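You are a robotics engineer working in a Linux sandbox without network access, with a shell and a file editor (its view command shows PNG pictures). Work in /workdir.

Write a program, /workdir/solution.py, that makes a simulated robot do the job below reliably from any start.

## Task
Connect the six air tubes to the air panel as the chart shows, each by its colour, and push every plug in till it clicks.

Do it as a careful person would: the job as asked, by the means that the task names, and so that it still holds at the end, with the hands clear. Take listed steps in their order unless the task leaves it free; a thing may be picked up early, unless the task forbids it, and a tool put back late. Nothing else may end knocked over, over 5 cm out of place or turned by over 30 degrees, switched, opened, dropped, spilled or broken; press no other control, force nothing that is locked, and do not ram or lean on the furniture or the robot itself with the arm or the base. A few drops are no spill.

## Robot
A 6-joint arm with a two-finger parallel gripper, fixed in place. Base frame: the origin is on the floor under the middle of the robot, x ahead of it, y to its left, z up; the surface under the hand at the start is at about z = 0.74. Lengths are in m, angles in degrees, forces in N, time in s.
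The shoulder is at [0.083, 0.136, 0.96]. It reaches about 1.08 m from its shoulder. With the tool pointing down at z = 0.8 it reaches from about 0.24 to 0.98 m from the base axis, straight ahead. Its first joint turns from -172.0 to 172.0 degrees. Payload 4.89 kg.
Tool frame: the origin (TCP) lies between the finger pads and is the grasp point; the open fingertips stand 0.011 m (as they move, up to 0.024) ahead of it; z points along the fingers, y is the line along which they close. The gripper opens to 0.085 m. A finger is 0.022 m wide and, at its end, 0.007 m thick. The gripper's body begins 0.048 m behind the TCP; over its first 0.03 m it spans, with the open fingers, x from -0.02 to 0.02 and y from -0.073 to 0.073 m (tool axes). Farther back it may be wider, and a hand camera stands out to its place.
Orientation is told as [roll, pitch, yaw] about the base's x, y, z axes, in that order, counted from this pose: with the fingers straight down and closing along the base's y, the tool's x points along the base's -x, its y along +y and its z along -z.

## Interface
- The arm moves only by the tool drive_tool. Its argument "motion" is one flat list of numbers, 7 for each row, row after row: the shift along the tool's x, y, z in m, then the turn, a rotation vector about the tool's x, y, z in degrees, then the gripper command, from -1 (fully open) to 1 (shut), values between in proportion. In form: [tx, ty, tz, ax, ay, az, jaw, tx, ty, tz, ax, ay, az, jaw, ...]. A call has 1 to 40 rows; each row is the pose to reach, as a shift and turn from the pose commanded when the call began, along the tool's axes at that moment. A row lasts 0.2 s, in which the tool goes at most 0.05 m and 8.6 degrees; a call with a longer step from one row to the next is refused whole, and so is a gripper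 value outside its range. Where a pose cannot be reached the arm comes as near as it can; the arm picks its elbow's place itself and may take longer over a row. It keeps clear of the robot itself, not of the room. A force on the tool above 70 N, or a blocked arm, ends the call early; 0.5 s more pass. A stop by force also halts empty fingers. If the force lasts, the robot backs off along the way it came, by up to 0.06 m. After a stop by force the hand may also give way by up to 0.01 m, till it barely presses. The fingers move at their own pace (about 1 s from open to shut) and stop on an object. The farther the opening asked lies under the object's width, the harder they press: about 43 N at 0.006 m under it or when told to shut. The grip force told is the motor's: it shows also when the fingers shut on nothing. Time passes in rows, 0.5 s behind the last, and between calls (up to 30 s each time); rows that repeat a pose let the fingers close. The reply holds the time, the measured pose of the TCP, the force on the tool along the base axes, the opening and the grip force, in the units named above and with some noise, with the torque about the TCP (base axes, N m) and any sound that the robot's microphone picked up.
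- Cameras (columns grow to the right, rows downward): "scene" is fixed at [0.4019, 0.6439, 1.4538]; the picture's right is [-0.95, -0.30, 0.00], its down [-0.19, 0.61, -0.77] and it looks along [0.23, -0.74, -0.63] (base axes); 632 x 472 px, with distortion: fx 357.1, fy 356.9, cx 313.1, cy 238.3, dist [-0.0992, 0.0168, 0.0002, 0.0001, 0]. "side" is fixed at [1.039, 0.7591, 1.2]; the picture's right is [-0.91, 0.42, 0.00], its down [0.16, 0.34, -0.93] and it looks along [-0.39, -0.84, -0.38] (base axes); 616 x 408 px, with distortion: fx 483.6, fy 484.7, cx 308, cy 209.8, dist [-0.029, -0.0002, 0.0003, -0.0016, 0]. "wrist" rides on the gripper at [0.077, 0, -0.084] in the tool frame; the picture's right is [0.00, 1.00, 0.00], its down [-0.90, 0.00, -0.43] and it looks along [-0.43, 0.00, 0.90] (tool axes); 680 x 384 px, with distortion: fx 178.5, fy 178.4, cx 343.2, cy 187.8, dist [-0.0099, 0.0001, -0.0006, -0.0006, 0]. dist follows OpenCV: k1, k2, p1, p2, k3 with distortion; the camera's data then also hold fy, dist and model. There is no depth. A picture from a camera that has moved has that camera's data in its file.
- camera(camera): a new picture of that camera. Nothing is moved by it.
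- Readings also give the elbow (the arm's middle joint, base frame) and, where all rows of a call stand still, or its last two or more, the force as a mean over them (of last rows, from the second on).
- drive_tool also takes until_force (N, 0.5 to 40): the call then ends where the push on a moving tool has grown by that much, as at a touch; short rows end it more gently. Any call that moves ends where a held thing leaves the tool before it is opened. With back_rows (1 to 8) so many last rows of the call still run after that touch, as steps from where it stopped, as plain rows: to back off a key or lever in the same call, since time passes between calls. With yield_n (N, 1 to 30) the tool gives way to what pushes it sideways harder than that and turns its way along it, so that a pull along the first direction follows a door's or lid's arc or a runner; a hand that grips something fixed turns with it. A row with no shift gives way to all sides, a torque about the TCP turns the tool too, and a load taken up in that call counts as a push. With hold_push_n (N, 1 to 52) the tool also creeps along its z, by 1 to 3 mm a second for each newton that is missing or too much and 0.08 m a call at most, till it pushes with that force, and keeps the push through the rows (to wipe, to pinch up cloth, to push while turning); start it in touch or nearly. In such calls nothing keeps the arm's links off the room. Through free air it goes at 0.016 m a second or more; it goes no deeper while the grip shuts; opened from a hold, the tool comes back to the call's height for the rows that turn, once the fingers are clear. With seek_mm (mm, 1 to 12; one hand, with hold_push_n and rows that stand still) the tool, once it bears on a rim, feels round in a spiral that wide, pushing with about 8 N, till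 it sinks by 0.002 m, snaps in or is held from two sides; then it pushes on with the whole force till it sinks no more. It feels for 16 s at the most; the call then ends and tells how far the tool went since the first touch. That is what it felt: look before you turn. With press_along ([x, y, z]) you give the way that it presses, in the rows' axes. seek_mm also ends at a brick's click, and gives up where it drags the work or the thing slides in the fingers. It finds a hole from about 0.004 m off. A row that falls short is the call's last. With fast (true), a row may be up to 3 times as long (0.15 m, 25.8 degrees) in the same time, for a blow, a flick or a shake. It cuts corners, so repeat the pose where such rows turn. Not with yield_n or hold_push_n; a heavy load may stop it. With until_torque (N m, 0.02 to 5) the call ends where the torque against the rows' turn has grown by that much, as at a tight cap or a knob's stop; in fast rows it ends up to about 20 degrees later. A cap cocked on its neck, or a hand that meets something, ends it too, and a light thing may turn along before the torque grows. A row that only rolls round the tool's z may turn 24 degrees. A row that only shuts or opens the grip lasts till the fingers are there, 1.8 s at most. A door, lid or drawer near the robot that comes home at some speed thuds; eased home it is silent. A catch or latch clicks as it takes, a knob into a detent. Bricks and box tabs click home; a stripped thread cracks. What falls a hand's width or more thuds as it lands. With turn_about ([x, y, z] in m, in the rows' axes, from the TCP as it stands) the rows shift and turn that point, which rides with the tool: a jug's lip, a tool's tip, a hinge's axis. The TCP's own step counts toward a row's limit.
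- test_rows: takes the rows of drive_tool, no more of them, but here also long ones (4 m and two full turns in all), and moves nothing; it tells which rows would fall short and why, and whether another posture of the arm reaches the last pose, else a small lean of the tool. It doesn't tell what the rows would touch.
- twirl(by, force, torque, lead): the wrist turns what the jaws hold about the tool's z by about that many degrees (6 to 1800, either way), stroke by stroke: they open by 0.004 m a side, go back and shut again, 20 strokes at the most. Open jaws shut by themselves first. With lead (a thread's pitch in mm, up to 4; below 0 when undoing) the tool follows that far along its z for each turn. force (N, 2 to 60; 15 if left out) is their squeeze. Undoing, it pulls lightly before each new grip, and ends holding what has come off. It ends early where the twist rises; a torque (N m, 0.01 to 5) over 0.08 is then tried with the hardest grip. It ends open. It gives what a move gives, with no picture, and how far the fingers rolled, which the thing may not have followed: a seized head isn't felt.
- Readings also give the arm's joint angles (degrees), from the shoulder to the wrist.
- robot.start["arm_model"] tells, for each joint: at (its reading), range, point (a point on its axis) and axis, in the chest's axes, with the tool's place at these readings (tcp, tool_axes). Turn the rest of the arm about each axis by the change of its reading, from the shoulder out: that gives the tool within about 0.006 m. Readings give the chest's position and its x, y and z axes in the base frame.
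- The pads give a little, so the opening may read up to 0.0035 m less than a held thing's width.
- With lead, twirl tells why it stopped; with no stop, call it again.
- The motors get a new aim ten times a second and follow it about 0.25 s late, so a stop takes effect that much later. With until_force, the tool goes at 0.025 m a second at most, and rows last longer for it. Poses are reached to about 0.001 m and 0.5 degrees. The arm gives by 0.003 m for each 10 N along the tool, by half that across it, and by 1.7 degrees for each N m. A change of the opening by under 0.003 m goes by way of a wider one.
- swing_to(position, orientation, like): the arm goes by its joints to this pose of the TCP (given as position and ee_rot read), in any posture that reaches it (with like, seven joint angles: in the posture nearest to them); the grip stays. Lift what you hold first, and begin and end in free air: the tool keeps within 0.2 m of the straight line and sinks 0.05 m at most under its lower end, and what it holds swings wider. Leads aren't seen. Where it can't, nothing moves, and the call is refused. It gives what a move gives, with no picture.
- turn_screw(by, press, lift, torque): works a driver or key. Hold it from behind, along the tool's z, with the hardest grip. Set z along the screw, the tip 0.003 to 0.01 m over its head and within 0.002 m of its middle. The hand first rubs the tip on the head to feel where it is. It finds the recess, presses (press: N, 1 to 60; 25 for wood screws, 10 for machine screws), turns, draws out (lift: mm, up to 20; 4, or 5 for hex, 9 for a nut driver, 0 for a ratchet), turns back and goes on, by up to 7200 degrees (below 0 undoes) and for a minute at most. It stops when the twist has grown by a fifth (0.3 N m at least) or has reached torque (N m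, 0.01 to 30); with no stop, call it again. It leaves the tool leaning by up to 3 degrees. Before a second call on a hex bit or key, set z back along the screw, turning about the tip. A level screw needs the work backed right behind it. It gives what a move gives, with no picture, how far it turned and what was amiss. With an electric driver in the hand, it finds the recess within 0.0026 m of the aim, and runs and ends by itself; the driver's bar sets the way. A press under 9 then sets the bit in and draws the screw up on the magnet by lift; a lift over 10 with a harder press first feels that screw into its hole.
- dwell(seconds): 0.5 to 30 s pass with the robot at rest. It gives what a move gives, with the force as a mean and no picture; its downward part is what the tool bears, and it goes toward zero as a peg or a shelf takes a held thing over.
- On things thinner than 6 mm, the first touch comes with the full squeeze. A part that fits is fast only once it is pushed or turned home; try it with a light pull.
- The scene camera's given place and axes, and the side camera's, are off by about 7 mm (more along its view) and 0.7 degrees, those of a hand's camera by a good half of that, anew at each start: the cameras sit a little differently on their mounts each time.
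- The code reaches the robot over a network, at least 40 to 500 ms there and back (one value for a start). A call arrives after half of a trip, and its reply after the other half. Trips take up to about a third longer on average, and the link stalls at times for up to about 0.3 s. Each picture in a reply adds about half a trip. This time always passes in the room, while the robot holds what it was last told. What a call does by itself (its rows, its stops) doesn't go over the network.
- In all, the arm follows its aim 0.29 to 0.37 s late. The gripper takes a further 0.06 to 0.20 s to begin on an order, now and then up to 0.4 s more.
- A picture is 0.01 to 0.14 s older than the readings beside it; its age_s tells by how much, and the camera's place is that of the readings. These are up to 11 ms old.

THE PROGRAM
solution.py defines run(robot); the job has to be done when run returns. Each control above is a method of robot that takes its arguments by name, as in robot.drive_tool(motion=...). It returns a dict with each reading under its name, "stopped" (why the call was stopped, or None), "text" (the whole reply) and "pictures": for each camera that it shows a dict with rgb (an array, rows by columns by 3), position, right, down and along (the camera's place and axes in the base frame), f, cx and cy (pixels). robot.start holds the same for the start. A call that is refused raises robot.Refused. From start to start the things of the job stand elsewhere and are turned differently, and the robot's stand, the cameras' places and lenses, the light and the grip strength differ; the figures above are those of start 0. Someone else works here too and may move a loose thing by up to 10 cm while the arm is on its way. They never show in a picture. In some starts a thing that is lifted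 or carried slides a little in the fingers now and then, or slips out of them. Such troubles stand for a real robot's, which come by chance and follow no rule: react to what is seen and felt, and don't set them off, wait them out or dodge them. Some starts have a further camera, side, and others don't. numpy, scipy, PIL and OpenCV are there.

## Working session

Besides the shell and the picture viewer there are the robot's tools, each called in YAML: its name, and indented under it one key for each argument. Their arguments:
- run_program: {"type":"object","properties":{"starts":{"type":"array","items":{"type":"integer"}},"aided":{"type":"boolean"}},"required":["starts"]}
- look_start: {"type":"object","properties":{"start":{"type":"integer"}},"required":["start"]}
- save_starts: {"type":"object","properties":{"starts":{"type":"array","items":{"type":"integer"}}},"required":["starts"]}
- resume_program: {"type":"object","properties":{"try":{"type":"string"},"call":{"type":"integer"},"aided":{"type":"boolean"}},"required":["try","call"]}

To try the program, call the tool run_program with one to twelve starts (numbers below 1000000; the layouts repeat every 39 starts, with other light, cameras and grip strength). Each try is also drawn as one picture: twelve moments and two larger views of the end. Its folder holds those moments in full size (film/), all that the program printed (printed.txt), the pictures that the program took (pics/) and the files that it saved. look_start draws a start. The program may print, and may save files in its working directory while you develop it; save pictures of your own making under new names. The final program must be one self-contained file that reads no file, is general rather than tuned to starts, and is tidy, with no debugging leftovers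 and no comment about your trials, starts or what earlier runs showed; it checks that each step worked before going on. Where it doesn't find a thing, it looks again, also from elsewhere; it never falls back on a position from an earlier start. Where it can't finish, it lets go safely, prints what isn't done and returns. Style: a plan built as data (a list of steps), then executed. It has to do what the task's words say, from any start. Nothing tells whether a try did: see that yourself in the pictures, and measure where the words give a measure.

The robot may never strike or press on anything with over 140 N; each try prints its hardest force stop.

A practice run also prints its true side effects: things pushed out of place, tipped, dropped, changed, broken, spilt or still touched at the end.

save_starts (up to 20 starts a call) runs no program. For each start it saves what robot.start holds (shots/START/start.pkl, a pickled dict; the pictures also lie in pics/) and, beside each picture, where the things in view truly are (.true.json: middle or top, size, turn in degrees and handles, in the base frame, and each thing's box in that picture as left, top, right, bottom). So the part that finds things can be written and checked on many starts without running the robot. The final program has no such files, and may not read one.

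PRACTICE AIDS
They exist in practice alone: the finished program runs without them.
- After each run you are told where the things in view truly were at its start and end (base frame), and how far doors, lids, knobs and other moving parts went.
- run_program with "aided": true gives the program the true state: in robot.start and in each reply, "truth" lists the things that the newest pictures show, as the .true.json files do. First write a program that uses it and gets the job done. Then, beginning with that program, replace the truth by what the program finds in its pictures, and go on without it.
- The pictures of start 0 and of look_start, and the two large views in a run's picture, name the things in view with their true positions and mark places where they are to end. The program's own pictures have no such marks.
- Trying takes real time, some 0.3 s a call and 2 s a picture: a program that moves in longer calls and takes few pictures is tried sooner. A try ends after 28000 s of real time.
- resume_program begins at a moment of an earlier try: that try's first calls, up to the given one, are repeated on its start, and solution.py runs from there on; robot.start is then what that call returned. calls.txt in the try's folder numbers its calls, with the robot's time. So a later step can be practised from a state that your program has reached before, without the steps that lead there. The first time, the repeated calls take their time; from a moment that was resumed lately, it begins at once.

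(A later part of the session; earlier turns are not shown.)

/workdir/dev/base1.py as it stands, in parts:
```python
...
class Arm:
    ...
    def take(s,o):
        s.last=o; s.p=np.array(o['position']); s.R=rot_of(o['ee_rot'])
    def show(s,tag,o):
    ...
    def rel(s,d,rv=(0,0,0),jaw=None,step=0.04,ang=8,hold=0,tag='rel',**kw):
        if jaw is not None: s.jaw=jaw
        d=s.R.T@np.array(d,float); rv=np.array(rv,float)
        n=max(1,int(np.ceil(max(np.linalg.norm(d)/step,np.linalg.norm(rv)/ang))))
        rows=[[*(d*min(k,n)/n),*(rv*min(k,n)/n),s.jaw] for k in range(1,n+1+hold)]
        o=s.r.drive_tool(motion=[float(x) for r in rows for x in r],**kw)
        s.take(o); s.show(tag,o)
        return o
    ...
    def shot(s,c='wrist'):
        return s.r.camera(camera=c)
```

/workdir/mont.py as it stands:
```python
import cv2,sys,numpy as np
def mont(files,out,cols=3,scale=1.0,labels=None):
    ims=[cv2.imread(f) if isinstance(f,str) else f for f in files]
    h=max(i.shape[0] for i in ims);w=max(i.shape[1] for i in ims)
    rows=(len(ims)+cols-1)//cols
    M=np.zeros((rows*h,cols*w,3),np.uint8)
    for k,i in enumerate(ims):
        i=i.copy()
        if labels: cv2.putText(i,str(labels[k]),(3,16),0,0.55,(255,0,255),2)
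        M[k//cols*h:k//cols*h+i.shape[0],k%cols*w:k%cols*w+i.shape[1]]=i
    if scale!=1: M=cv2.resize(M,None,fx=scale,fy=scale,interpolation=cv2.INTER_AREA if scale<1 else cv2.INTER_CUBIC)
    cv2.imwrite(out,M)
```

```bash
cd /workdir; cat > last.sh <<'E'
ls -d runs/* | sort | tail -1
E
R=$(sh last.sh); cat $R/printed.txt | sed 's/wrist_torque/tq/;s/position/p/;s/gripper_force/gf/;s/grip_width/gw/' | cut -c1-260; python3 -c "
from mont import *
import glob
f=sorted(glob.glob('$R/pics/*.png'))[3:]
mont([f[i] for i in (1,2,3,5,6,7,8,9)]+[f[4]],'view/a.png',cols=3)"
```

```text
move [0.7986 0.1266 0.827 ] [ 0.  0. 47.] | time: 2.9; p: [0.7994, 0.1267, 0.8261]; ee_rot: [0.1, -0.1, 47.1]; force: [0.1, -0.1, 0.0]; mean force: [0.91, 0.52, -0.1]; tq: [-0.01, 0.0, 0.03]; gw: 0.0299; gf: 0.1; 
move [0.7986 0.1266 0.766 ] [ 0.  0. 47.] | time: 4.3; p: [0.7981, 0.1251, 0.7652]; ee_rot: [0.1, -0.1, 47.1]; force: [0.6, -0.9, -0.2]; tq: [0.02, -0.03, 0.01]; gw: 0.0299; gf: 0.0; 
rel | time: 5.8; p: [0.7978, 0.1257, 0.7636]; ee_rot: [0.1, -0.1, 47.1]; force: [0.0, -0.4, -0.2]; tq: [0.01, 0.0, -0.01]; gw: 0.0299; gf: 0.1; stopped in row 4: the force on the tool changed by as much as was asked; the commanded pose now lies on the row's li
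rel | time: 6.9; p: [0.7976, 0.1266, 0.7645]; ee_rot: [0.1, -0.1, 47.1]; force: [-0.8, -0.5, 0.4]; tq: [0.0, 0.0, -0.01]; gw: 0.0299; gf: 0.0; 
rel | time: 8.4; p: [0.7977, 0.1266, 0.7645]; ee_rot: [-0.3, 0.1, 47.1]; force: [0.3, 0.3, 0.9]; mean force: [-0.12, -0.03, -0.05]; tq: [-0.02, -0.01, 0.04]; gw: 0.0139; gf: 42.5; 
rel | time: 10.3; p: [0.7982, 0.1258, 0.8465]; ee_rot: [-0.3, 0.1, 47.1]; force: [-0.1, -0.8, 0.7]; mean force: [-0.17, 0.12, -0.05]; tq: [0.02, -0.02, 0.01]; gw: 0.0139; gf: 42.5; 
move [ 0.6986 -0.1493  0.8327] [  0.   0. -45.] | time: 13.9; p: [0.6981, -0.1481, 0.83]; ee_rot: [0.0, 0.3, -45.4]; force: [0.5, 0.6, -0.3]; mean force: [-0.05, -0.37, -0.22]; tq: [-0.01, 0.0, 0.0]; gw: 0.0139; gf: 42.7; 
move [ 0.7106 -0.1613  0.7927] [  0.   0. -45.] | time: 15.6; p: [0.711, -0.1623, 0.7933]; ee_rot: [0.1, -0.1, -44.8]; force: [-0.1, 0.0, -1.3]; mean force: [0.45, -0.38, -0.39]; tq: [0.0, 0.0, 0.06]; gw: 0.0139; gf: 43.0; 
move [ 0.7106 -0.1613  0.7927] [  0.   0. -45.] | time: 16.9; p: [0.7109, -0.1612, 0.7932]; ee_rot: [0.1, -0.1, -44.8]; force: [0.6, 0.0, -0.8]; mean force: [-0.25, 0.04, -0.21]; tq: [0.02, 0.01, -0.01]; gw: 0.0139; gf: 43.0; 
move [ 0.7106 -0.1613  0.7927] [  0.   0. -45.] | time: 18.2; p: [0.711, -0.1612, 0.7931]; ee_rot: [-0.3, 0.1, -45.3]; force: [0.3, -0.5, -0.6]; mean force: [-0.46, 0.11, 0.01]; tq: [-0.02, 0.0, -0.03]; gw: 0.0139; gf: 43.1; 
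rel | time: 19.6; p: [0.7112, -0.1623, 0.7918]; ee_rot: [-0.3, 0.1, -45.3]; force: [0.1, 0.4, -0.9]; mean force: [0.18, -0.14, -0.09]; tq: [0.02, 0.0, 0.02]; gw: 0.0139; gf: 42.5; 
    [-31.9  -0.2  16.6] [ 0.2  0.  -0.1]
rel | time: 20.9; p: [0.7125, -0.163, 0.7931]; ee_rot: [-0.3, 0.1, -45.3]; force: [0.0, -1.0, -0.1]; mean force: [-0.03, -0.19, 0.14]; tq: [0.02, -0.04, 0.02]; gw: 0.0139; gf: 42.8; 
    [-30.5   0.2  17.9] [ 0.1 -0.2  0.1]
rel | time: 22.2; p: [0.7127, -0.164, 0.793]; ee_rot: [-0.3, 0.1, -45.3]; force: [-0.7, 0.2, -0.2]; mean force: [0.21, -0.13, -0.31]; tq: [0.0, -0.02, 0.02]; gw: 0.0139; gf: 43.6; 
    [-29.6  -0.4  17.8] [ 0.2  0.1 -0.3]
rel | time: 23.5; p: [0.7141, -0.1655, 0.793]; ee_rot: [-0.3, 0.1, -45.3]; force: [0.2, -0.4, -0.1]; mean force: [0.06, -0.03, 0.08]; tq: [-0.01, 0.0, 0.01]; gw: 0.0139; gf: 43.3; 
    [-27.6  -0.5  17.8] [0.1 0.  0.1]
rel | time: 24.8; p: [0.7147, -0.1665, 0.7927]; ee_rot: [-0.3, 0.1, -45.3]; force: [0.4, -0.6, 0.0]; mean force: [0.15, 0.32, -0.43]; tq: [0.02, 0.02, -0.03]; gw: 0.0139; gf: 42.3; 
    [-26.5  -0.7  17.5] [-0.1  0.3 -0.4]
rel | time: 26.0; p: [0.7159, -0.1681, 0.7929]; ee_rot: [-0.3, 0.1, -45.3]; force: [-1.1, 0.4, 0.4]; mean force: [-0.12, 0.04, -0.44]; tq: [-0.02, 0.0, 0.01]; gw: 0.0139; gf: 42.6; 
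    [-24.5  -1.   17.7] [-0.1 -0.1 -0.4]
rel | time: 27.3; p: [0.7171, -0.1688, 0.7933]; ee_rot: [-0.3, 0.0, -45.4]; force: [-0.3, 0.5, 1.1]; mean force: [-0.58, -0.1, 0.98]; tq: [-0.04, -0.01, -0.01]; gw: 0.0139; gf: 42.3; 
    [-23.1  -0.7  18.1] [-0.3 -0.5  1. ]
rel | time: 28.8; p: [0.7179, -0.1695, 0.7936]; ee_rot: [-0.4, 0.1, -45.4]; force: [-2.6, 0.4, 0.0]; mean force: [-1.98, -0.17, 0.41]; tq: [-0.01, 0.01, -0.01]; gw: 0.0139; gf: 43.2; 
    [-22.1  -0.6  18.4] [-1.3 -1.5  0.4]
rel | time: 30.1; p: [0.7183, -0.1697, 0.7935]; ee_rot: [-0.4, 0.2, -45.4]; force: [-4.1, -0.2, 0.2]; mean force: [-3.2, 0.55, 0.51]; tq: [-0.03, 0.03, -0.05]; gw: 0.0139; gf: 42.5; 
    [-21.6  -0.5  18.3] [-2.7 -1.9  0.5]
rel | time: 31.4; p: [0.7198, -0.1713, 0.7935]; ee_rot: [-0.3, 0.2, -45.3]; force: [-3.6, 2.6, 0.6]; mean force: [-3.35, 1.72, 0.12]; tq: [0.0, 0.04, 0.0]; gw: 0.0139; gf: 43.1; 
    [-19.5  -0.5  18.3] [-3.6 -1.2  0.1]
rel | time: 32.6; p: [0.7204, -0.1719, 0.7934]; ee_rot: [-0.3, 0.3, -45.3]; force: [-4.5, 2.3, 1.6]; mean force: [-4.13, 2.52, 0.88]; tq: [0.02, 0.03, 0.01]; gw: 0.0139; gf: 43.0; 
    [-18.6  -0.5  18.2] [-4.7 -1.1  0.9]
rel | time: 33.9; p: [0.7211, -0.1729, 0.7935]; ee_rot: [-0.3, 0.3, -45.3]; force: [-5.8, 5.9, 3.5]; mean force: [-6.01, 4.66, 2.84]; tq: [0.02, 0.06, -0.01]; gw: 0.0139; gf: 42.7; 
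    [-17.4  -0.7  18.3] [-7.5 -1.   2.8]
rel | time: 35.2; p: [0.7214, -0.1732, 0.7935]; ee_rot: [-0.3, 0.4, -45.3]; force: [-6.5, 5.8, 3.9]; mean force: [-7.23, 5.98, 3.33]; tq: [0.04, 0.07, 0.03]; gw: 0.0139; gf: 43.0; 
    [-17.   -0.7  18.3] [-9.3 -0.9  3.3]
rel | time: 36.5; p: [0.7218, -0.1736, 0.7935]; ee_rot: [-0.3, 0.5, -45.2]; force: [-7.4, 8.7, 4.7]; mean force: [-8.15, 7.79, 4.13]; tq: [0.11, 0.04, 0.05]; gw: 0.0139; gf: 42.5; 
    [-16.4  -0.7  18.3] [-11.3  -0.3   4.1]
rel | time: 38.3; p: [0.7218, -0.1736, 0.7935]; ee_rot: [-0.2, 0.5, -45.2]; force: [0.1, 0.7, 0.3]; mean force: [-0.17, 0.04, -0.19]; tq: [0.0, 0.01, 0.02]; gw: 0.022; gf: 0.1; 
rel | time: 39.8; p: [0.7228, -0.1765, 0.8726]; ee_rot: [-0.2, 0.3, -45.2]; force: [0.0, -0.3, 0.3]; tq: [-0.01, 0.0, -0.02]; gw: 0.022; gf: 0.0; 
```

View /workdir/view/a.png

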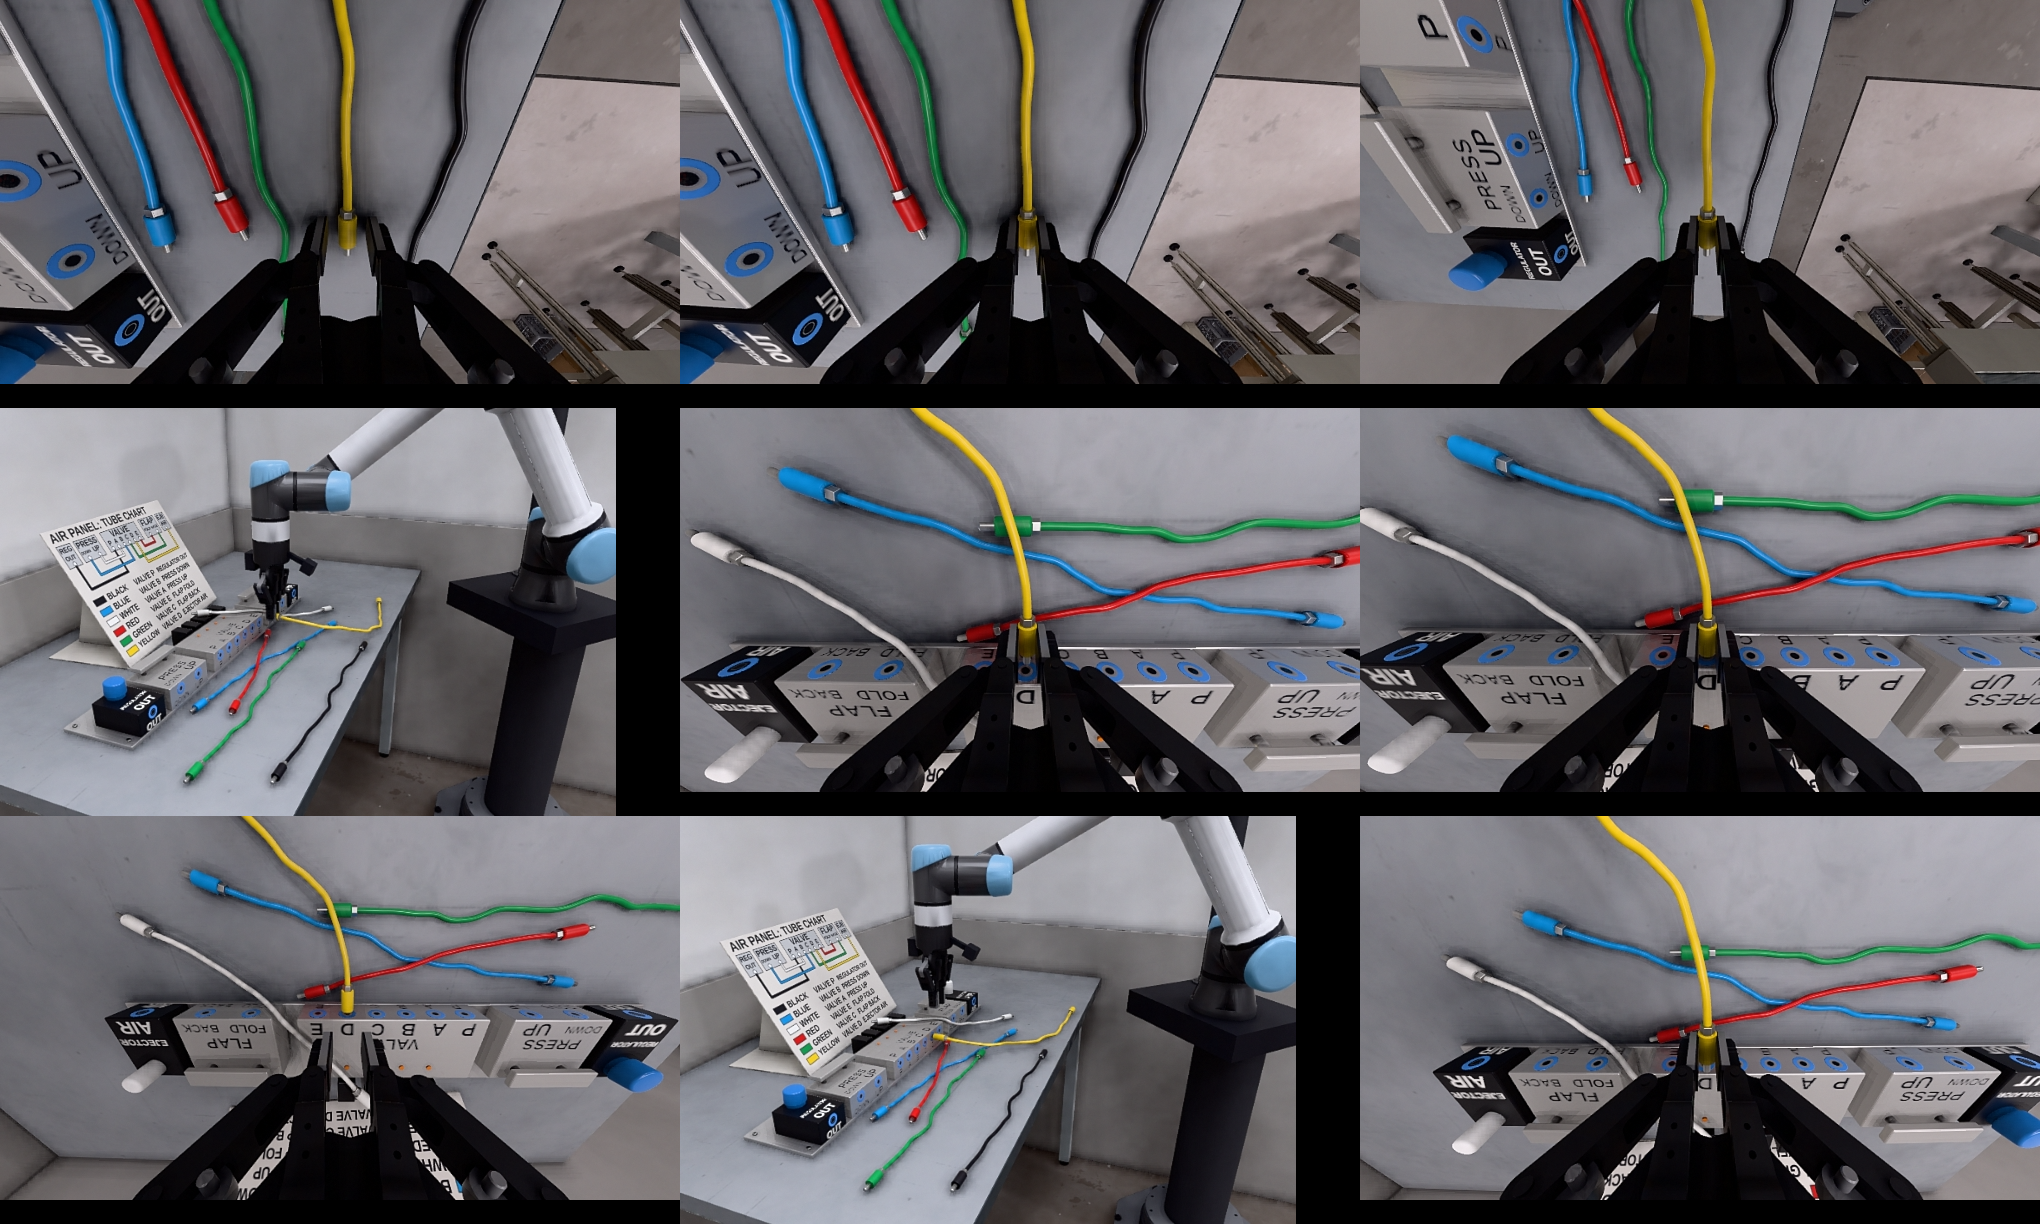

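```bash
cd /workdir; tail -8 runs/005_start0/calls.txt; grep -o "stopped in row.*" runs/005_start0/printed.txt; cat dev/base1.py > solution.py; cat >> solution.py <<'E'
def run(robot):
    a=Arm(robot,1.)
    yaw=-45; n=np.array([np.cos(np.radians(yaw)),np.sin(np.radians(yaw)),0]); u=np.array([-n[1],n[0],0]); m=np.array([0.77105,-0.14756,0.7752]); Z=np.array([0,0,1.])
    P=m-0.0525*u
    def show(tag,o):
        print(np.round([(a.p-P)@n*1000,(a.p-P)@u*1000,(a.p-P)[2]*1000],1),np.round([np.array(o.get('mean force',o['force']))@v for v in (n,u,Z)],1),o['ee_rot'],o['grip_width'],{k:v for k,v in o.items() if 'sound' in k or 'heard' in k},o['stopped'],re.findall('.*click.*',o['text']))
    a.show=show
    for k in range(14):
        o=a.rel(0.0012*n,hold=2)
        if abs(np.array(o['force'])@n)>38: break
    a.shot()
    for k in range(16):
        o=a.rel(-0.0012*n,hold=2)
        if (np.array(o['force'])@n)>14: break
    a.shot()
E
```

```text
29 33.9 s drive_tool
30 35.2 s drive_tool
31 36.5 s drive_tool
32 36.6 s camera
33 38.3 s drive_tool
34 39.8 s drive_tool
35 40.1 s camera
36 40.2 s camera
stopped in row 4: the force on the tool changed by as much as was asked; the commanded pose now lies on the row's line, as far along as the tool got
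```

resume_program:
  try: "005_start0"
  call: 31

```text
start 0: the program ran to its end; ended at 76 s after 32 calls; force stops 0; side effects: air yellow a is still touched; picture: runs/006_start0/film.png
truly, at the start (base frame, m): black air tube middle [0.683, 0.093, 0.743]; black plug middle [0.844, 0.246, 0.747], turned -52.0 degrees; black plug middle [0.523, -0.059, 0.747], turned 135.0 degrees; blue air tube middle [0.724, -0.091, 0.744]; blue plug middle [0.904, 0.029, 0.747], turned -53.0 degrees; blue plug middle [0.532, -0.193, 0.747], turned 121.0 degrees; white air tube middle [0.661, -0.25, 0.776]; white plug middle [0.83, -0.246, 0.805], turned 87.0 degrees; white plug middle [0.496, -0.286, 0.748], turned -76.0 degrees; red air tube middle [0.766, -0.069, 0.748]; red plug middle [0.851, 0.06, 0.747], turned 147.0 degrees; red plug middle [0.691, -0.205, 0.747], turned -29.0 degrees; green air tube middle [0.799, 0.04, 0.743]; green plug middle [0.951, 0.195, 0.747], turned -46.0 degrees; green plug middle [0.647, -0.116, 0.747], turned -48.0 degrees; yellow air tube middle [0.639, -0.048, 0.743]
truly, at the end (base frame, m): black air tube middle [0.683, 0.093, 0.743]; black plug middle [0.844, 0.246, 0.747], turned -52.0 degrees; black plug middle [0.523, -0.059, 0.747], turned 135.0 degrees; blue air tube middle [0.724, -0.091, 0.744]; blue plug middle [0.904, 0.029, 0.747], turned -53.0 degrees; blue plug middle [0.532, -0.193, 0.747], turned 121.0 degrees; white air tube middle [0.661, -0.25, 0.776]; white plug middle [0.83, -0.246, 0.805], turned 87.0 degrees; white plug middle [0.496, -0.286, 0.748], turned -76.0 degrees; red air tube middle [0.766, -0.069, 0.748]; red plug middle [0.851, 0.06, 0.747], turned 147.0 degrees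; red plug middle [0.691, -0.205, 0.747], turned -29.0 degrees; green air tube middle [0.799, 0.04, 0.743]; green plug middle [0.951, 0.195, 0.747], turned -46.0 degrees; green plug middle [0.647, -0.116, 0.747], turned -48.0 degrees; yellow air tube middle [0.514, -0.153, 0.752]
[-14.5  -0.5  18.3] [-8.9 -1.4  3.3] [-0.3, 0.4, -45.3] 0.0139 {} None []
[-13.   -0.7  18.2] [-8.7 -0.   3.5] [-0.2, 0.4, -45.2] 0.0139 {'heard': 'snap'} None []
[-12.2  -0.7  18.1] [-9.  -0.8  3.2] [-0.3, 0.4, -45.3] 0.0139 {} None []
[-12.   -0.7  18.2] [-14.2  -2.5   4.3] [-0.4, 0.6, -45.3] 0.0139 {} None []
[-12.   -0.7  18.2] [-17.4  -1.9   4.8] [-0.4, 0.7, -45.2] 0.0139 {} None []
[-11.9  -0.7  18.2] [-21.   -3.3   5.9] [-0.4, 0.8, -45.2] 0.0139 {} None []
[-11.9  -0.7  18.3] [-23.8  -2.3   6. ] [-0.4, 0.9, -45.2] 0.0139 {} None []
[-11.8  -0.7  18.3] [-27.7  -3.7   6.9] [-0.5, 1.1, -45.2] 0.0139 {} None []
[-11.6  -0.5  18.3] [-31.2  -5.4   7.4] [-0.6, 1.4, -45.3] 0.0139 {} None []
[-11.3  -0.5  18.1] [-33.   -4.5   8.3] [-0.5, 1.6, -45.2] 0.0139 {} None []
[-11.3  -0.5  18.1] [-33.2  -4.5   8.2] [-0.5, 1.6, -45.2] 0.0139 {} None []
[-10.3  -0.6  17.8] [-35.3  -5.9   8.9] [-0.6, 1.8, -45.2] 0.0139 {} None []
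[-10.3  -0.6  17.8] [-36.9  -5.6   7.8] [-0.6, 1.9, -45.2] 0.0139 {} None []
[-10.3  -0.5  17.8] [-44.1  -6.9  11.2] [-0.6, 2.0, -45.2] 0.0139 {} None []
[-10.3  -0.5  17.8] [-42.1  -7.3  11.3] [-0.6, 1.9, -45.2] 0.0139 {} None []
[-10.3  -0.6  17.8] [-37.1  -5.8   8.3] [-0.6, 1.8, -45.2] 0.0139 {} None []
[-10.3  -0.6  17.8] [-33.   -4.    7.1] [-0.5, 1.7, -45.2] 0.0139 {} None []
[-10.3  -0.6  17.7] [-30.4  -5.4   6.3] [-0.5, 1.7, -45.2] 0.0139 {} None []
[-10.4  -0.5  17.7] [-26.4  -3.7   4.9] [-0.5, 1.5, -45.2] 0.0139 {} None []
[-10.5  -0.6  17.7] [-22.6  -2.2   4. ] [-0.4, 1.4, -45.2] 0.0139 {} None []
[-10.5  -0.7  17.6] [-16.6  -1.8   2.3] [-0.4, 1.1, -45.2] 0.0139 {} None []
[-10.5  -0.7  17.6] [-16.1  -1.4   2.4] [-0.4, 1.0, -45.2] 0.0139 {} None []
[-10.7  -0.7  17.5] [-12.3  -0.1   1.3] [-0.3, 0.8, -45.2] 0.0139 {} None []
[-10.7  -0.7  17.5] [-10.   -0.9   1.2] [-0.3, 0.7, -45.2] 0.0139 {} None []
[-10.8  -0.6  17.5] [-7.9 -1.6  0.7] [-0.3, 0.6, -45.3] 0.0139 {} None []
[-10.8  -0.7  17.4] [-3.5 -1.2 -0.2] [-0.3, 0.3, -45.3] 0.0139 {} None []
[-11.   -0.7  17.3] [-0.5 -0.1 -0.4] [-0.3, 0.2, -45.3] 0.0139 {} None []
[-11.1  -0.8  17.4] [ 3.5  0.9 -1. ] [-0.2, 0.0, -45.3] 0.0139 {} None []
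[-11.2  -0.7  17.3] [ 6.8  0.6 -1.4] [-0.3, -0.2, -45.3] 0.0139 {} None []
[-11.8  -0.8  17.3] [ 9.1  2.  -2.4] [-0.2, -0.3, -45.3] 0.0139 {} None []
```

```bash
cd /workdir; cat $(sh last.sh)/printed.txt
```

```text
[-14.5  -0.5  18.3] [-8.9 -1.4  3.3] [-0.3, 0.4, -45.3] 0.0139 {} None []
[-13.   -0.7  18.2] [-8.7 -0.   3.5] [-0.2, 0.4, -45.2] 0.0139 {'heard': 'snap'} None []
[-12.2  -0.7  18.1] [-9.  -0.8  3.2] [-0.3, 0.4, -45.3] 0.0139 {} None []
[-12.   -0.7  18.2] [-14.2  -2.5   4.3] [-0.4, 0.6, -45.3] 0.0139 {} None []
[-12.   -0.7  18.2] [-17.4  -1.9   4.8] [-0.4, 0.7, -45.2] 0.0139 {} None []
[-11.9  -0.7  18.2] [-21.   -3.3   5.9] [-0.4, 0.8, -45.2] 0.0139 {} None []
[-11.9  -0.7  18.3] [-23.8  -2.3   6. ] [-0.4, 0.9, -45.2] 0.0139 {} None []
[-11.8  -0.7  18.3] [-27.7  -3.7   6.9] [-0.5, 1.1, -45.2] 0.0139 {} None []
[-11.6  -0.5  18.3] [-31.2  -5.4   7.4] [-0.6, 1.4, -45.3] 0.0139 {} None []
[-11.3  -0.5  18.1] [-33.   -4.5   8.3] [-0.5, 1.6, -45.2] 0.0139 {} None []
[-11.3  -0.5  18.1] [-33.2  -4.5   8.2] [-0.5, 1.6, -45.2] 0.0139 {} None []
[-10.3  -0.6  17.8] [-35.3  -5.9   8.9] [-0.6, 1.8, -45.2] 0.0139 {} None []
[-10.3  -0.6  17.8] [-36.9  -5.6   7.8] [-0.6, 1.9, -45.2] 0.0139 {} None []
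[-10.3  -0.5  17.8] [-44.1  -6.9  11.2] [-0.6, 2.0, -45.2] 0.0139 {} None []
[-10.3  -0.5  17.8] [-42.1  -7.3  11.3] [-0.6, 1.9, -45.2] 0.0139 {} None []
[-10.3  -0.6  17.8] [-37.1  -5.8   8.3] [-0.6, 1.8, -45.2] 0.0139 {} None []
[-10.3  -0.6  17.8] [-33.   -4.    7.1] [-0.5, 1.7, -45.2] 0.0139 {} None []
[-10.3  -0.6  17.7] [-30.4  -5.4   6.3] [-0.5, 1.7, -45.2] 0.0139 {} None []
[-10.4  -0.5  17.7] [-26.4  -3.7   4.9] [-0.5, 1.5, -45.2] 0.0139 {} None []
[-10.5  -0.6  17.7] [-22.6  -2.2   4. ] [-0.4, 1.4, -45.2] 0.0139 {} None []
[-10.5  -0.7  17.6] [-16.6  -1.8   2.3] [-0.4, 1.1, -45.2] 0.0139 {} None []
[-10.5  -0.7  17.6] [-16.1  -1.4   2.4] [-0.4, 1.0, -45.2] 0.0139 {} None []
[-10.7  -0.7  17.5] [-12.3  -0.1   1.3] [-0.3, 0.8, -45.2] 0.0139 {} None []
[-10.7  -0.7  17.5] [-10.   -0.9   1.2] [-0.3, 0.7, -45.2] 0.0139 {} None []
[-10.8  -0.6  17.5] [-7.9 -1.6  0.7] [-0.3, 0.6, -45.3] 0.0139 {} None []
[-10.8  -0.7  17.4] [-3.5 -1.2 -0.2] [-0.3, 0.3, -45.3] 0.0139 {} None []
[-11.   -0.7  17.3] [-0.5 -0.1 -0.4] [-0.3, 0.2, -45.3] 0.0139 {} None []
[-11.1  -0.8  17.4] [ 3.5  0.9 -1. ] [-0.2, 0.0, -45.3] 0.0139 {} None []
[-11.2  -0.7  17.3] [ 6.8  0.6 -1.4] [-0.3, -0.2, -45.3] 0.0139 {} None []
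[-11.8  -0.8  17.3] [ 9.1  2.  -2.4] [-0.2, -0.3, -45.3] 0.0139 {} None []
```

```bash
cd /workdir
cat > dev/p1.py <<'E'
"""Connects the six air tubes to the air panel as its chart shows."""
from collections import namedtuple

import cv2
import numpy as np
from scipy.optimize import least_squares
from scipy.spatial.transform import Rotation

# The panel: each port's place along the row, to the left of its middle as one faces it (m).
PORTS = {
    "REGULATOR OUT": 0.3, "PRESS DOWN": 0.2225, "PRESS UP": 0.1675,
    "VALVE P": 0.0875, "VALVE A": 0.0525, "VALVE B": 0.0175,
    "VALVE C": -0.0175, "VALVE D": -0.0525, "VALVE E": -0.0875,
    "FLAP FOLD": -0.1675, "FLAP BACK": -0.2225, "EJECTOR AIR": -0.3,
}
# The chart: each tube's left and right port.
CHART = {
    "black": ("REGULATOR OUT", "VALVE P"),
    "blue": ("PRESS DOWN", "VALVE B"),
    "white": ("PRESS UP", "VALVE A"),
    "red": ("VALVE E", "FLAP FOLD"),
    "green": ("VALVE C", "FLAP BACK"),
    "yellow": ("VALVE D", "EJECTOR AIR"),
}
ROW = np.array(list(PORTS.values()))
TABLE_Z = 0.74
PORT_HEIGHT = 0.035
RING_RADII = (0.005, 0.010)

UP = np.array([0.0, 0.0, 1.0])
TOOL_DOWN = np.diag([-1.0, 1.0, -1.0])
FULL_OPENING = 0.085


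class Trouble(Exception):
    """A step did not work."""


# ---------------------------------------------------------------- geometry

def unit(v):
    return v / np.linalg.norm(v, axis=-1, keepdims=True)


def heading(yaw):
    return np.array([np.cos(np.radians(yaw)), np.sin(np.radians(yaw)), 0.0])


def yaw_of(v):
    return np.degrees(np.arctan2(v[1], v[0]))


def wrap(angle, about=0.0):
    return (angle - about + 180.0) % 360.0 - 180.0 + about


def tool_axes(angles):
    return Rotation.from_euler("xyz", angles, degrees=True).as_matrix() @ TOOL_DOWN


class Panel:
    """The panel's frame: `middle` of the row of ports, `inward` through its face, `left` along it."""

    def __init__(self, middle, yaw):
        self.middle, self.yaw = np.array(middle, float), yaw
        self.inward, self.left = heading(yaw), heading(yaw + 90)
        self.table_z = self.middle[2] - PORT_HEIGHT

    def point(self, left, front, height):
        """The point so far to the left, in front of the face and over the table."""
        left, front, height = (np.asarray(v, float)[..., None] for v in (left, front, height))
        return self.middle + left * self.left - front * self.inward + (height - PORT_HEIGHT) * UP

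    def local(self, point):
        d = np.asarray(point) - self.middle
        return np.stack([d @ self.left, -d @ self.inward, d[..., 2] + PORT_HEIGHT], -1)

    def port(self, name):
        return self.point(PORTS[name], 0.0, PORT_HEIGHT)


class View:
    """A picture and its camera; `mount` corrects the camera's given place and axes."""

    def __init__(self, picture, mount=np.zeros(6)):
        self.picture, self.rgb = picture, picture["rgb"]
        a, _, b = np.linalg.svd(np.array([picture[k] for k in ("right", "down", "along")], float).T)
        self.origin = np.array(picture["position"], float) + a @ b @ mount[:3]
        self.axes = a @ b @ Rotation.from_rotvec(mount[3:]).as_matrix()
        self.focal = np.array([picture["f"], picture.get("fy", picture["f"])])
        self.centre = np.array([picture["cx"], picture["cy"]])
        self.dist = np.array(picture.get("dist", np.zeros(5)), float)

    def project(self, points):
        """Pixels of points; those behind or far beside the camera land outside the picture."""
        q = (np.asarray(points) - self.origin) @ self.axes
        depth = np.maximum(q[..., 2], 1e-3)
        x, y = q[..., 0] / depth, q[..., 1] / depth
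        k1, k2, p1, p2, k3 = self.dist
        r = np.minimum(x * x + y * y, 5.5)
        gain = 1 + r * (k1 + r * (k2 + r * k3))
        u = x * gain + 2 * p1 * x * y + p2 * r + 2 * p2 * np.minimum(x * x, r)
        v = y * gain + 2 * p2 * x * y + p1 * r + 2 * p1 * np.minimum(y * y, r)
        return np.stack([u, v], -1) * self.focal + self.centre

    def rays(self, pixels):
        flat = (np.reshape(pixels, (-1, 1, 2)).astype(float) - self.centre) / self.focal
        flat = cv2.undistortPoints(flat, np.eye(3), self.dist).reshape(-1, 2)
        return unit(np.c_[flat, np.ones(len(flat))] @ self.axes.T)

    def sample(self, image, points, outside=0.0):
        """The image's values where a 2-D array of points is seen."""
        pixels = np.clip(self.project(points), -99, 9999).astype(np.float32)
        return cv2.remap(image, pixels[..., 0], pixels[..., 1], cv2.INTER_LINEAR,
                         borderMode=cv2.BORDER_CONSTANT, borderValue=(outside,) * 4)


# ---------------------------------------------------------------- the arm

class Arm:
    """Moves the tool. Poses are a position and [roll, pitch, yaw], with the yaw counted on past 180."""

    def __init__(self, robot):
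        self.robot, self.model = robot, robot.start["arm_model"]
        self.opening = FULL_OPENING
        self.mount = np.zeros(6)
        self.angles = np.zeros(3)
        self.read(robot.start)
        self.chest = np.array(robot.start["chest position"])
        self.chest_axes = np.array(robot.start["chest axes"]).T

    def read(self, reply):
        self.reply = reply
        self.position = np.array(reply["position"], float)
        self.angles = wrap(np.array(reply["ee_rot"], float), self.angles)
        self.axes = tool_axes(self.angles)
        self.force = np.array(reply.get("mean force", reply["force"]), float)
        self.width = reply["grip_width"]

    def reaches(self, position, angles):
        """Whether the joints take this pose with room to spare (inverse kinematics on the arm's model)."""
        model = self.model
        target = (position - self.chest) @ self.chest_axes
        goal = self.chest_axes.T @ tool_axes(angles)
        axes, points, rest = (np.array(model[k], float) for k in ("axis", "point", "at"))
        low, high = np.array(model["range"], float).T
        spare = np.where(high > low, 4.0, 0.0)
        spare[3] = 16.0
        joints = np.array([yaw_of(target) - 12, 35.0, 0.0, 80.0, 115.0, 90.0, 0.0])
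        joints[6] = joints[0] - angles[2]
        for _ in range(25):
            turn, shift, lines = np.eye(3), np.zeros(3), []
            steps = Rotation.from_rotvec(axes * np.radians(joints - rest)[:, None]).as_matrix()
            for axis, point, step in zip(axes, points, steps):
                lines.append((turn @ axis, turn @ point + shift))
                turn, shift = turn @ step, shift + turn @ (point - step @ point)
            tcp = turn @ model["tcp"] + shift
            twist = Rotation.from_matrix(goal @ (turn @ np.transpose(model["tool_axes"])).T).as_rotvec()
            error = np.r_[target - tcp, 0.3 * twist]
            if np.linalg.norm(error) < 5e-4:
                return True
            spin, through = np.array(lines).transpose(1, 0, 2)
            jacobian = np.c_[np.cross(spin, tcp - through), 0.3 * spin].T
            change = np.linalg.solve(jacobian.T @ jacobian + 1e-4 * np.eye(7), jacobian.T @ error)
            joints = np.clip(joints + np.clip(np.degrees(change), -20, 20), low + spare, high - spare)
        return False

    def drive(self, poses, **options):
        """Runs one row for each pose, in as many calls as that takes; False if it was stopped."""
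        jaw = float(np.clip(1 - 2 * self.opening / FULL_OPENING, -1, 1))
        origin, axes = self.position, self.axes
        for first in range(0, len(poses), 40):
            rows = []
            for position, angles in poses[first:first + 40]:
                turn = Rotation.from_matrix(axes.T @ tool_axes(angles)).as_rotvec(degrees=True)
                rows += [*(position - origin) @ axes, *turn, jaw]
            reply = self.robot.drive_tool(motion=[float(v) for v in rows], **options)
            origin, axes, self.angles = position, tool_axes(angles), np.array(angles, float)
            self.read(reply)
            if reply["stopped"]:
                return False
        return True

    def follow(self, waypoints, step=0.04, turn=7.5, rest=1, **options):
        """Goes through the waypoints in straight lines and stays `rest` rows at the last."""
        poses = [(self.position, self.angles)]
        for position, angles in waypoints:
            start, begin = poses[-1]
            swing = np.asarray(angles) - begin
            degrees = np.hypot(swing[1], abs(swing[0]) + abs(swing[2]))
            count = max(1, int(np.ceil(max(np.linalg.norm(position - start) / step, degrees / turn))))
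            poses += [(start + (position - start) * k / count, begin + swing * k / count)
                      for k in range(1, count + 1)]
        return self.drive(poses[1:] + poses[-1:] * rest, **options)

    def move(self, position, angles=None, **options):
        return self.follow([(position, self.angles if angles is None else angles)], **options)

    def shift(self, by, **options):
        return self.move(self.position + by, **options)

    def grip(self, opening):
        self.opening = opening
        self.drive([(self.position, self.angles)])

    def look(self, camera="wrist"):
        picture = self.robot.camera(camera=camera)["pictures"][camera]
        return View(picture, self.mount if camera == "wrist" else np.zeros(6))

    def look_from(self, position, angles):
        """A picture from this pose, or from the nearest place towards the robot that the arm reaches."""
        position = np.array(position, float)
        while not self.reaches(position, angles) and np.hypot(*position[:2]) > 0.45:
            position -= 0.02 * heading(yaw_of(position))
        self.move(position, angles, rest=2)
        return self.look()


# ---------------------------------------------------------------- finding the panel

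def balanced(rgb):
    """The picture without its colour cast; most of the room is grey."""
    image = rgb.astype(np.float32)
    pixels = image[::4, ::4].reshape(-1, 3)
    grey = np.median(pixels[(pixels.min(1) > 40) & (pixels.max(1) < 250)], axis=0)
    return image * (grey.mean() / grey).astype(np.float32)


def blueness(rgb):
    image = balanced(rgb)
    return np.clip(image[..., 2] - image[..., 0], 0, None)


def floor_plan(middle, half, cell, z):
    """A square of points at height z."""
    y, x = np.meshgrid(*[np.arange(-half, half, cell)] * 2, indexing="ij")
    return np.stack([middle[0] + x, middle[1] + y, np.full_like(x, z)], -1)


def guess_panel(views):
    """A rough panel from where the pictures agree on the red, green and yellow tubes before it."""
    grid = floor_plan((0.3, 0.0), 1.0, 0.004, TABLE_Z + 0.005)
    votes = np.zeros(grid.shape[:2] + (3,))
    for view in views:
        r, g, b = np.moveaxis(balanced(view.rgb), -1, 0)
        tints = np.stack([r - np.maximum(g, b), g - np.maximum(r, b), np.minimum(r, g) - b], -1)
        strong = (tints > np.array([0.4, 0.2, 0.3]) * (np.maximum(r, g) + 25)[..., None]).astype(np.float32)
        votes += cv2.dilate(view.sample(strong, grid), np.ones((7, 7))) > 0.3
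    votes[np.hypot(grid[..., 0], grid[..., 1]) > 1.15] = 0
    weight = (votes >= max(1, min(2, votes.max()))).sum(-1).astype(np.float32)
    if weight.sum() < 50:
        return None
    crowd = cv2.GaussianBlur(weight, (0, 0), 25)
    peak = grid[np.unravel_index(crowd.argmax(), crowd.shape)]
    points = grid[(weight > 0) & (np.linalg.norm(grid - peak, axis=-1) < 0.35)]
    middle = points.mean(0)
    across = np.r_[np.linalg.eigh(np.cov(points[:, :2].T))[1][:, 0], 0.0]
    across *= np.sign(across @ middle)
    return Panel(np.r_[middle[:2], TABLE_Z + PORT_HEIGHT] + 0.11 * across, yaw_of(across))


def match_panel(view, guess):
    """The panel whose row of blue rings fits the picture best, and how many rings are seen there."""
    cell, blue = 0.003, blueness(view.rgb)
    front, left = np.meshgrid(np.arange(-0.3, 0.3, cell), np.arange(-0.6, 0.6, cell), indexing="ij")
    best = (-1.0, None)
    for yaw in guess.yaw + np.arange(-60, 60.1, 1.0):
        frame = Panel(guess.middle, yaw)
        plan = cv2.blur(view.sample(blue, frame.point(left, front, PORT_HEIGHT)), (3, 3))
        spots = np.clip((plan - np.maximum(np.roll(plan, 6, 1), np.roll(plan, -6, 1))) / 15, 0, 1)
        score = cv2.blur(sum(np.roll(spots, -round(u / cell), 1) for u in ROW), (2, 2), anchor=(0, 0))
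        at = np.unravel_index(score.argmax(), score.shape)
        if score[at] > best[0]:
            best = (score[at], Panel(frame.point(left[at] + cell / 2, front[at] + cell / 2, PORT_HEIGHT), yaw))
    return best[1], best[0]


def find_rings(view, panel, reach):
    """(port number, pixel) of each whole ring that is seen within `reach` of where it should be."""
    cell, blue, found = 0.0005, blueness(view.rgb), []
    radius = cell * np.hypot(*np.mgrid[-27:28, -27:28])
    pattern = cv2.GaussianBlur(((radius > RING_RADII[0]) & (radius < RING_RADII[1])).astype(np.float32), (0, 0), 2)
    span = round(reach / cell)
    up, left = cell * np.mgrid[-27 - span:28 + span, -27 - span:28 + span]
    for number, u in enumerate(ROW):
        ray = panel.point(u, 0, PORT_HEIGHT) - view.origin
        if ray @ panel.inward < 0.33 * np.linalg.norm(ray):
            continue
        patch = view.sample(blue, panel.point(u + left, 0, PORT_HEIGHT + up))
        match = cv2.matchTemplate(patch, pattern, cv2.TM_CCOEFF_NORMED)
        i, j = np.unravel_index(match.argmax(), match.shape)
        if match[i, j] < 0.72 or patch.max() < 15 or not (0 < i < 2 * span and 0 < j < 2 * span):
            continue
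        di, dj = ((a - c) / (2 * (a - 2 * b + c)) for a, b, c in (match[i - 1:i + 2, j], match[i, j - 1:j + 2]))
        centre = panel.point(u + (j + dj - span) * cell, 0, PORT_HEIGHT + (i + di - span) * cell)
        found.append((number, view.project(centre)))
    return found


def fit_panel(pictures, panel, mount, reach):
    """Fits the panel and the hand camera's mount to the rings; also gives each ring's error in pixels."""
    rings = [find_rings(View(picture, mount), panel, reach) for picture in pictures]
    seen = [(picture, *map(np.array, zip(*found))) for picture, found in zip(pictures, rings) if found]
    if not seen:
        raise Trouble("no ports are seen")
    usual = np.r_[np.zeros(6), TABLE_Z + PORT_HEIGHT]
    spread = np.array([0.006, 0.006, 0.008, 0.01, 0.01, 0.01, 0.01])

    def errors(x):
        ports = Panel(x[6:9], x[9]).point(ROW, 0, PORT_HEIGHT)
        pixels = [(View(picture, x[:6]).project(ports[numbers]) - at).ravel() for picture, numbers, at in seen]
        return np.concatenate(pixels + [0.2 * (np.r_[x[:6], x[8]] - usual) / spread])

    fit = least_squares(errors, np.r_[mount, panel.middle, panel.yaw], loss="soft_l1", f_scale=0.3,
                        x_scale=[1e-3] * 9 + [0.1])
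    return Panel(fit.x[6:9], fit.x[9]), fit.x[:6], np.hypot(*fit.fun[:-7].reshape(-1, 2).T)


def locate_panel(arm, start_views):
    """Finds the panel to a centimetre, looking from more places if the first doesn't show it."""
    guess = guess_panel(start_views)
    high = max(arm.position[2], TABLE_Z + 0.34)
    for bearing in (0, -45, 45, -90, 90):
        if guess is None:
            start_views.append(arm.look_from(0.5 * heading(bearing) + high * UP, (0, 0, bearing)))
            guess = guess_panel(start_views)
    if guess is None:
        raise Trouble("the tubes are not seen")
    for left, front, turn in ((0, 0.22, 0), (0.12, 0.25, -20), (-0.12, 0.25, 20), (0, 0.3, 45), (0, 0.3, -45)):
        spot, angles = guess.point(left, front, 0.2), (0, -5, guess.yaw + turn)
        arm.move(np.r_[spot[:2], max(arm.position[2], spot[2])], angles, rest=0)
        panel, rings = match_panel(arm.look_from(spot, angles), guess)
        if rings >= 5.5:
            return panel
    raise Trouble("the panel is not seen")


def calibrate(arm, panel):
    """Measures the panel and the hand camera's mount together, from views at many angles."""
    # left, front, height, roll, pitch, turn
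    stations = [(0.0, 0.13, 0.13, 0, -30, 0), (0.17, 0.1, 0.13, 15, -20, 35), (0.2, 0.09, 0.12, 0, 0, -30),
                (0.05, 0.15, 0.13, 0, 0, -80), (-0.2, 0.1, 0.13, -15, -20, -35), (-0.2, 0.09, 0.12, 0, 0, 30),
                (-0.05, 0.15, 0.13, 0, 0, 80)]
    pictures = []
    for extra in (0.0, 0.03, -0.03):
        for left, front, height, roll, pitch, turn in stations:
            view = arm.look_from(panel.point(left + extra, front, height), (roll, pitch, panel.yaw + turn))
            pictures.append(view.picture)
            panel, arm.mount, errors = fit_panel(pictures, panel, arm.mount, 0.016)
        for reach in (0.006, 0.003):
            panel, arm.mount, errors = fit_panel(pictures, panel, arm.mount, reach)
        if (errors < 0.6).sum() >= 28 and np.median(errors) < 0.4:
            return panel
    raise Trouble("the ports can't be measured")
E
cat > dev/t3.py <<'E'
import sys,pickle,json,glob,time
sys.path.insert(0,'dev')
from p1 import *
for s in range(39):
  d=pickle.load(open(f'shots/{s}/start.pkl','rb'))
  out=[]
  for cams in (('scene','wrist','side'),('scene','wrist')):
    g=guess_panel([View(d['pictures'][c]) for c in cams]); out.append((np.round(g.middle[:2],2).tolist(),round(g.yaw)))
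  p,sc=match_panel(View(d['pictures']['side']),g)
  print(s,out,np.round(p.middle[:2],2),round(p.yaw),round(sc,1), round(np.hypot(*p.port('REGULATOR OUT')[:2]),3))
E
time python3 dev/t3.py
```

```text
0 [([0.81, -0.11], -47), ([0.81, -0.1], -47)] [ 0.78 -0.13] -45 12.0 0.994
1 [([0.7, -0.21], -54), ([0.69, -0.23], -55)] [ 0.7  -0.24] -46 12.0 0.913
2 [([0.7, -0.28], -54), ([0.7, -0.28], -56)] [ 0.72 -0.34] -46 12.0 0.944
3 [([0.47, -0.57], -91), ([0.48, -0.57], -91)] [ 0.43 -0.62] -90 12.0 0.955
4 [([0.75, -0.24], -45), ([0.65, -0.34], -58)] [ 0.7  -0.31] -45 12.0 0.921
5 [([0.7, -0.08], -50), ([0.54, -0.19], -43)] [ 0.71 -0.07] -45 11.0 0.932
6 [([0.78, -0.16], -49), ([0.78, -0.17], -46)] [ 0.7  -0.23] -46 12.0 0.912
7 [([0.69, -0.08], -52), ([0.69, -0.08], -56)] [ 0.67 -0.12] -45 9.6 0.885
8 [([0.75, -0.08], -63), ([0.71, -0.08], -64)] [ 0.74 -0.11] -45 11.0 0.953
9 [([0.74, -0.1], -56), ([0.56, -0.27], -59)] [ 0.73 -0.12] -45 12.0 0.946
10 [([0.82, -0.11], -50), ([0.76, -0.15], -40)] [ 0.84 -0.17] -45 12.0 1.05
11 [([0.72, -0.23], -44), ([0.69, -0.25], -41)] [ 0.73 -0.29] -46 9.2 0.945
12 [([0.78, -0.26], -53), ([0.78, -0.26], -53)] [ 0.81 -0.31] -48 12.0 1.033
13 [([0.8, -0.19], -58), ([0.81, -0.19], -57)] [ 0.85 -0.22] -44 11.3 1.056
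14 [([0.85, -0.03], -49), ([0.6, -0.24], -61)] [ 0.81 -0.13] -45 12.0 1.028
15 [([0.68, -0.1], -53), ([0.65, -0.12], -43)] [ 0.69 -0.18] -46 11.3 0.91
16 [([0.75, -0.2], -50), ([0.74, -0.21], -50)] [ 0.77 -0.24] -46 11.9 0.985
17 [([0.33, -0.67], -97), ([0.35, -0.68], -102)] [ 0.35 -0.7 ] -90 10.5 0.953
18 [([0.82, -0.12], -54), ([0.77, -0.17], -46)] [ 0.83 -0.16] -45 11.7 1.044
19 [([0.72, -0.18], -45), ([0.53, -0.35], -76)] [ 0.69 -0.24] -45 11.7 0.9
20 [([0.69, -0.18], -55), ([0.71, -0.17], -55)] [ 0.7  -0.24] -46 12.0 0.921
21 [([0.79, -0.16], -47), ([0.78, -0.15], -45)] [ 0.74 -0.22] -48 12.0 0.963
22 [([0.81, -0.19], -52), ([0.71, -0.27], -37)] [ 0.84 -0.24] -46 12.0 1.058
23 [([0.75, -0.09], -50), ([0.67, -0.15], -47)] [ 0.74 -0.11] -45 12.0 0.957
24 [([0.67, -0.34], -68), ([0.54, -0.41], -85)] [ 0.77 -0.29] -45 11.6 0.991
25 [([0.64, -0.24], -62), ([0.64, -0.24], -62)] [ 0.74 -0.18] -45 11.8 0.949
26 [([0.79, -0.13], -54), ([0.78, -0.12], -51)] [ 0.77 -0.17] -45 12.0 0.986
27 [([0.84, -0.22], -60), ([0.75, -0.27], -61)] [ 0.84 -0.25] -46 12.0 1.056
28 [([0.73, -0.14], -48), ([0.69, -0.16], -41)] [ 0.76 -0.16] -46 12.0 0.975
29 [([0.66, -0.16], -50), ([0.48, -0.3], -88)] [ 0.67 -0.2 ] -45 12.0 0.882
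30 [([0.77, -0.18], -56), ([0.65, -0.28], -65)] [ 0.78 -0.25] -46 12.0 0.995
31 [([0.75, -0.13], -47), ([0.76, -0.13], -47)] [ 0.7  -0.17] -46 12.0 0.913
32 [([0.69, -0.26], -64), ([0.69, -0.26], -67)] [ 0.66 -0.28] -46 12.0 0.883
33 [([0.68, -0.03], -55), ([0.64, -0.06], -54)] [ 0.69 -0.09] -46 12.0 0.913
34 [([0.81, -0.22], -57), ([0.73, -0.28], -59)] [ 0.85 -0.22] -45 11.7 1.056
35 [([0.83, -0.15], -46), ([0.74, -0.23], -52)] [ 0.8  -0.19] -46 11.8 1.017
36 [([0.71, -0.07], -59), ([0.7, -0.07], -56)] [ 0.67 -0.13] -45 12.0 0.887
37 [([0.76, -0.23], -43), ([0.76, -0.23], -43)] [ 0.76 -0.29] -45 12.0 0.979
38 [([0.64, -0.1], -58), ([0.61, -0.1], -52)] [ 0.66 -0.12] -45 11.0 0.875
real	0m33.913s
user	0m31.486s
sys	0m2.090s
```

```bash
cd /workdir; python3 - <<'E'
s=open('dev/p1.py').read()
a=s.index('def locate_panel'); b=s.index('def calibrate')
s=s[:a]+'''def locate_panel(arm, views):
    """Finds the panel to a centimetre, looking from more places if the first doesn't show it."""
    high = max(arm.position[2], TABLE_Z + 0.34)
    bearings = [0, -45, 45, -90, 90]
    places = [(0, 0.22, 0), (0.12, 0.25, -20), (-0.12, 0.25, 20), (0, 0.3, 45), (0, 0.3, -45)]
    while bearings and places:
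        guess = guess_panel(views)
        if guess is None:
            bearing = bearings.pop(0)
            views.append(arm.look_from(0.5 * heading(bearing) + high * UP, (0, 0, bearing)))
            continue
        left, front, turn = places.pop(0)
        spot, angles = guess.point(left, front, 0.2), (0, -5, guess.yaw + turn)
        arm.move(np.r_[spot[:2], max(arm.position[2], spot[2])], angles, rest=0)
        views.append(arm.look_from(spot, angles))
        panel, rings = match_panel(views[-1], guess)
        if rings >= 7.0:
            return panel
    raise Trouble("the panel is not seen")


'''+s[b:]
open('dev/p1.py','w').write(s)
E
cat dev/p1.py > solution.py; cat >> solution.py <<'E'
def run(robot):
    import pickle,time
    t=time.time()
    arm=Arm(robot); arm.opening=0.024
    p0=locate_panel(arm,[View(p) for p in robot.start['pictures'].values()])
    panel=calibrate(arm,p0)
    V=[]
    for left,front,pitch in [(-0.28,0.04,-10),(0,0.04,-10),(0.28,0.04,-10),(0.3,0.18,0),(0,0.18,0),(-0.3,0.18,0)]:
        V.append(arm.look_from(panel.point(left,front,0.16),(0,pitch,panel.yaw)).picture)
    pickle.dump(dict(middle=panel.middle,yaw=panel.yaw,mount=arm.mount,views=V),open('survey.pkl','wb'))
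    print(np.round(panel.middle,4),round(panel.yaw,2),np.round((p0.middle-panel.middle)*1000),np.round(arm.mount[:3]*1000,1),np.round(np.degrees(arm.mount[3:]),2),round(time.time()-t))
E
```

```text
(no output)
```

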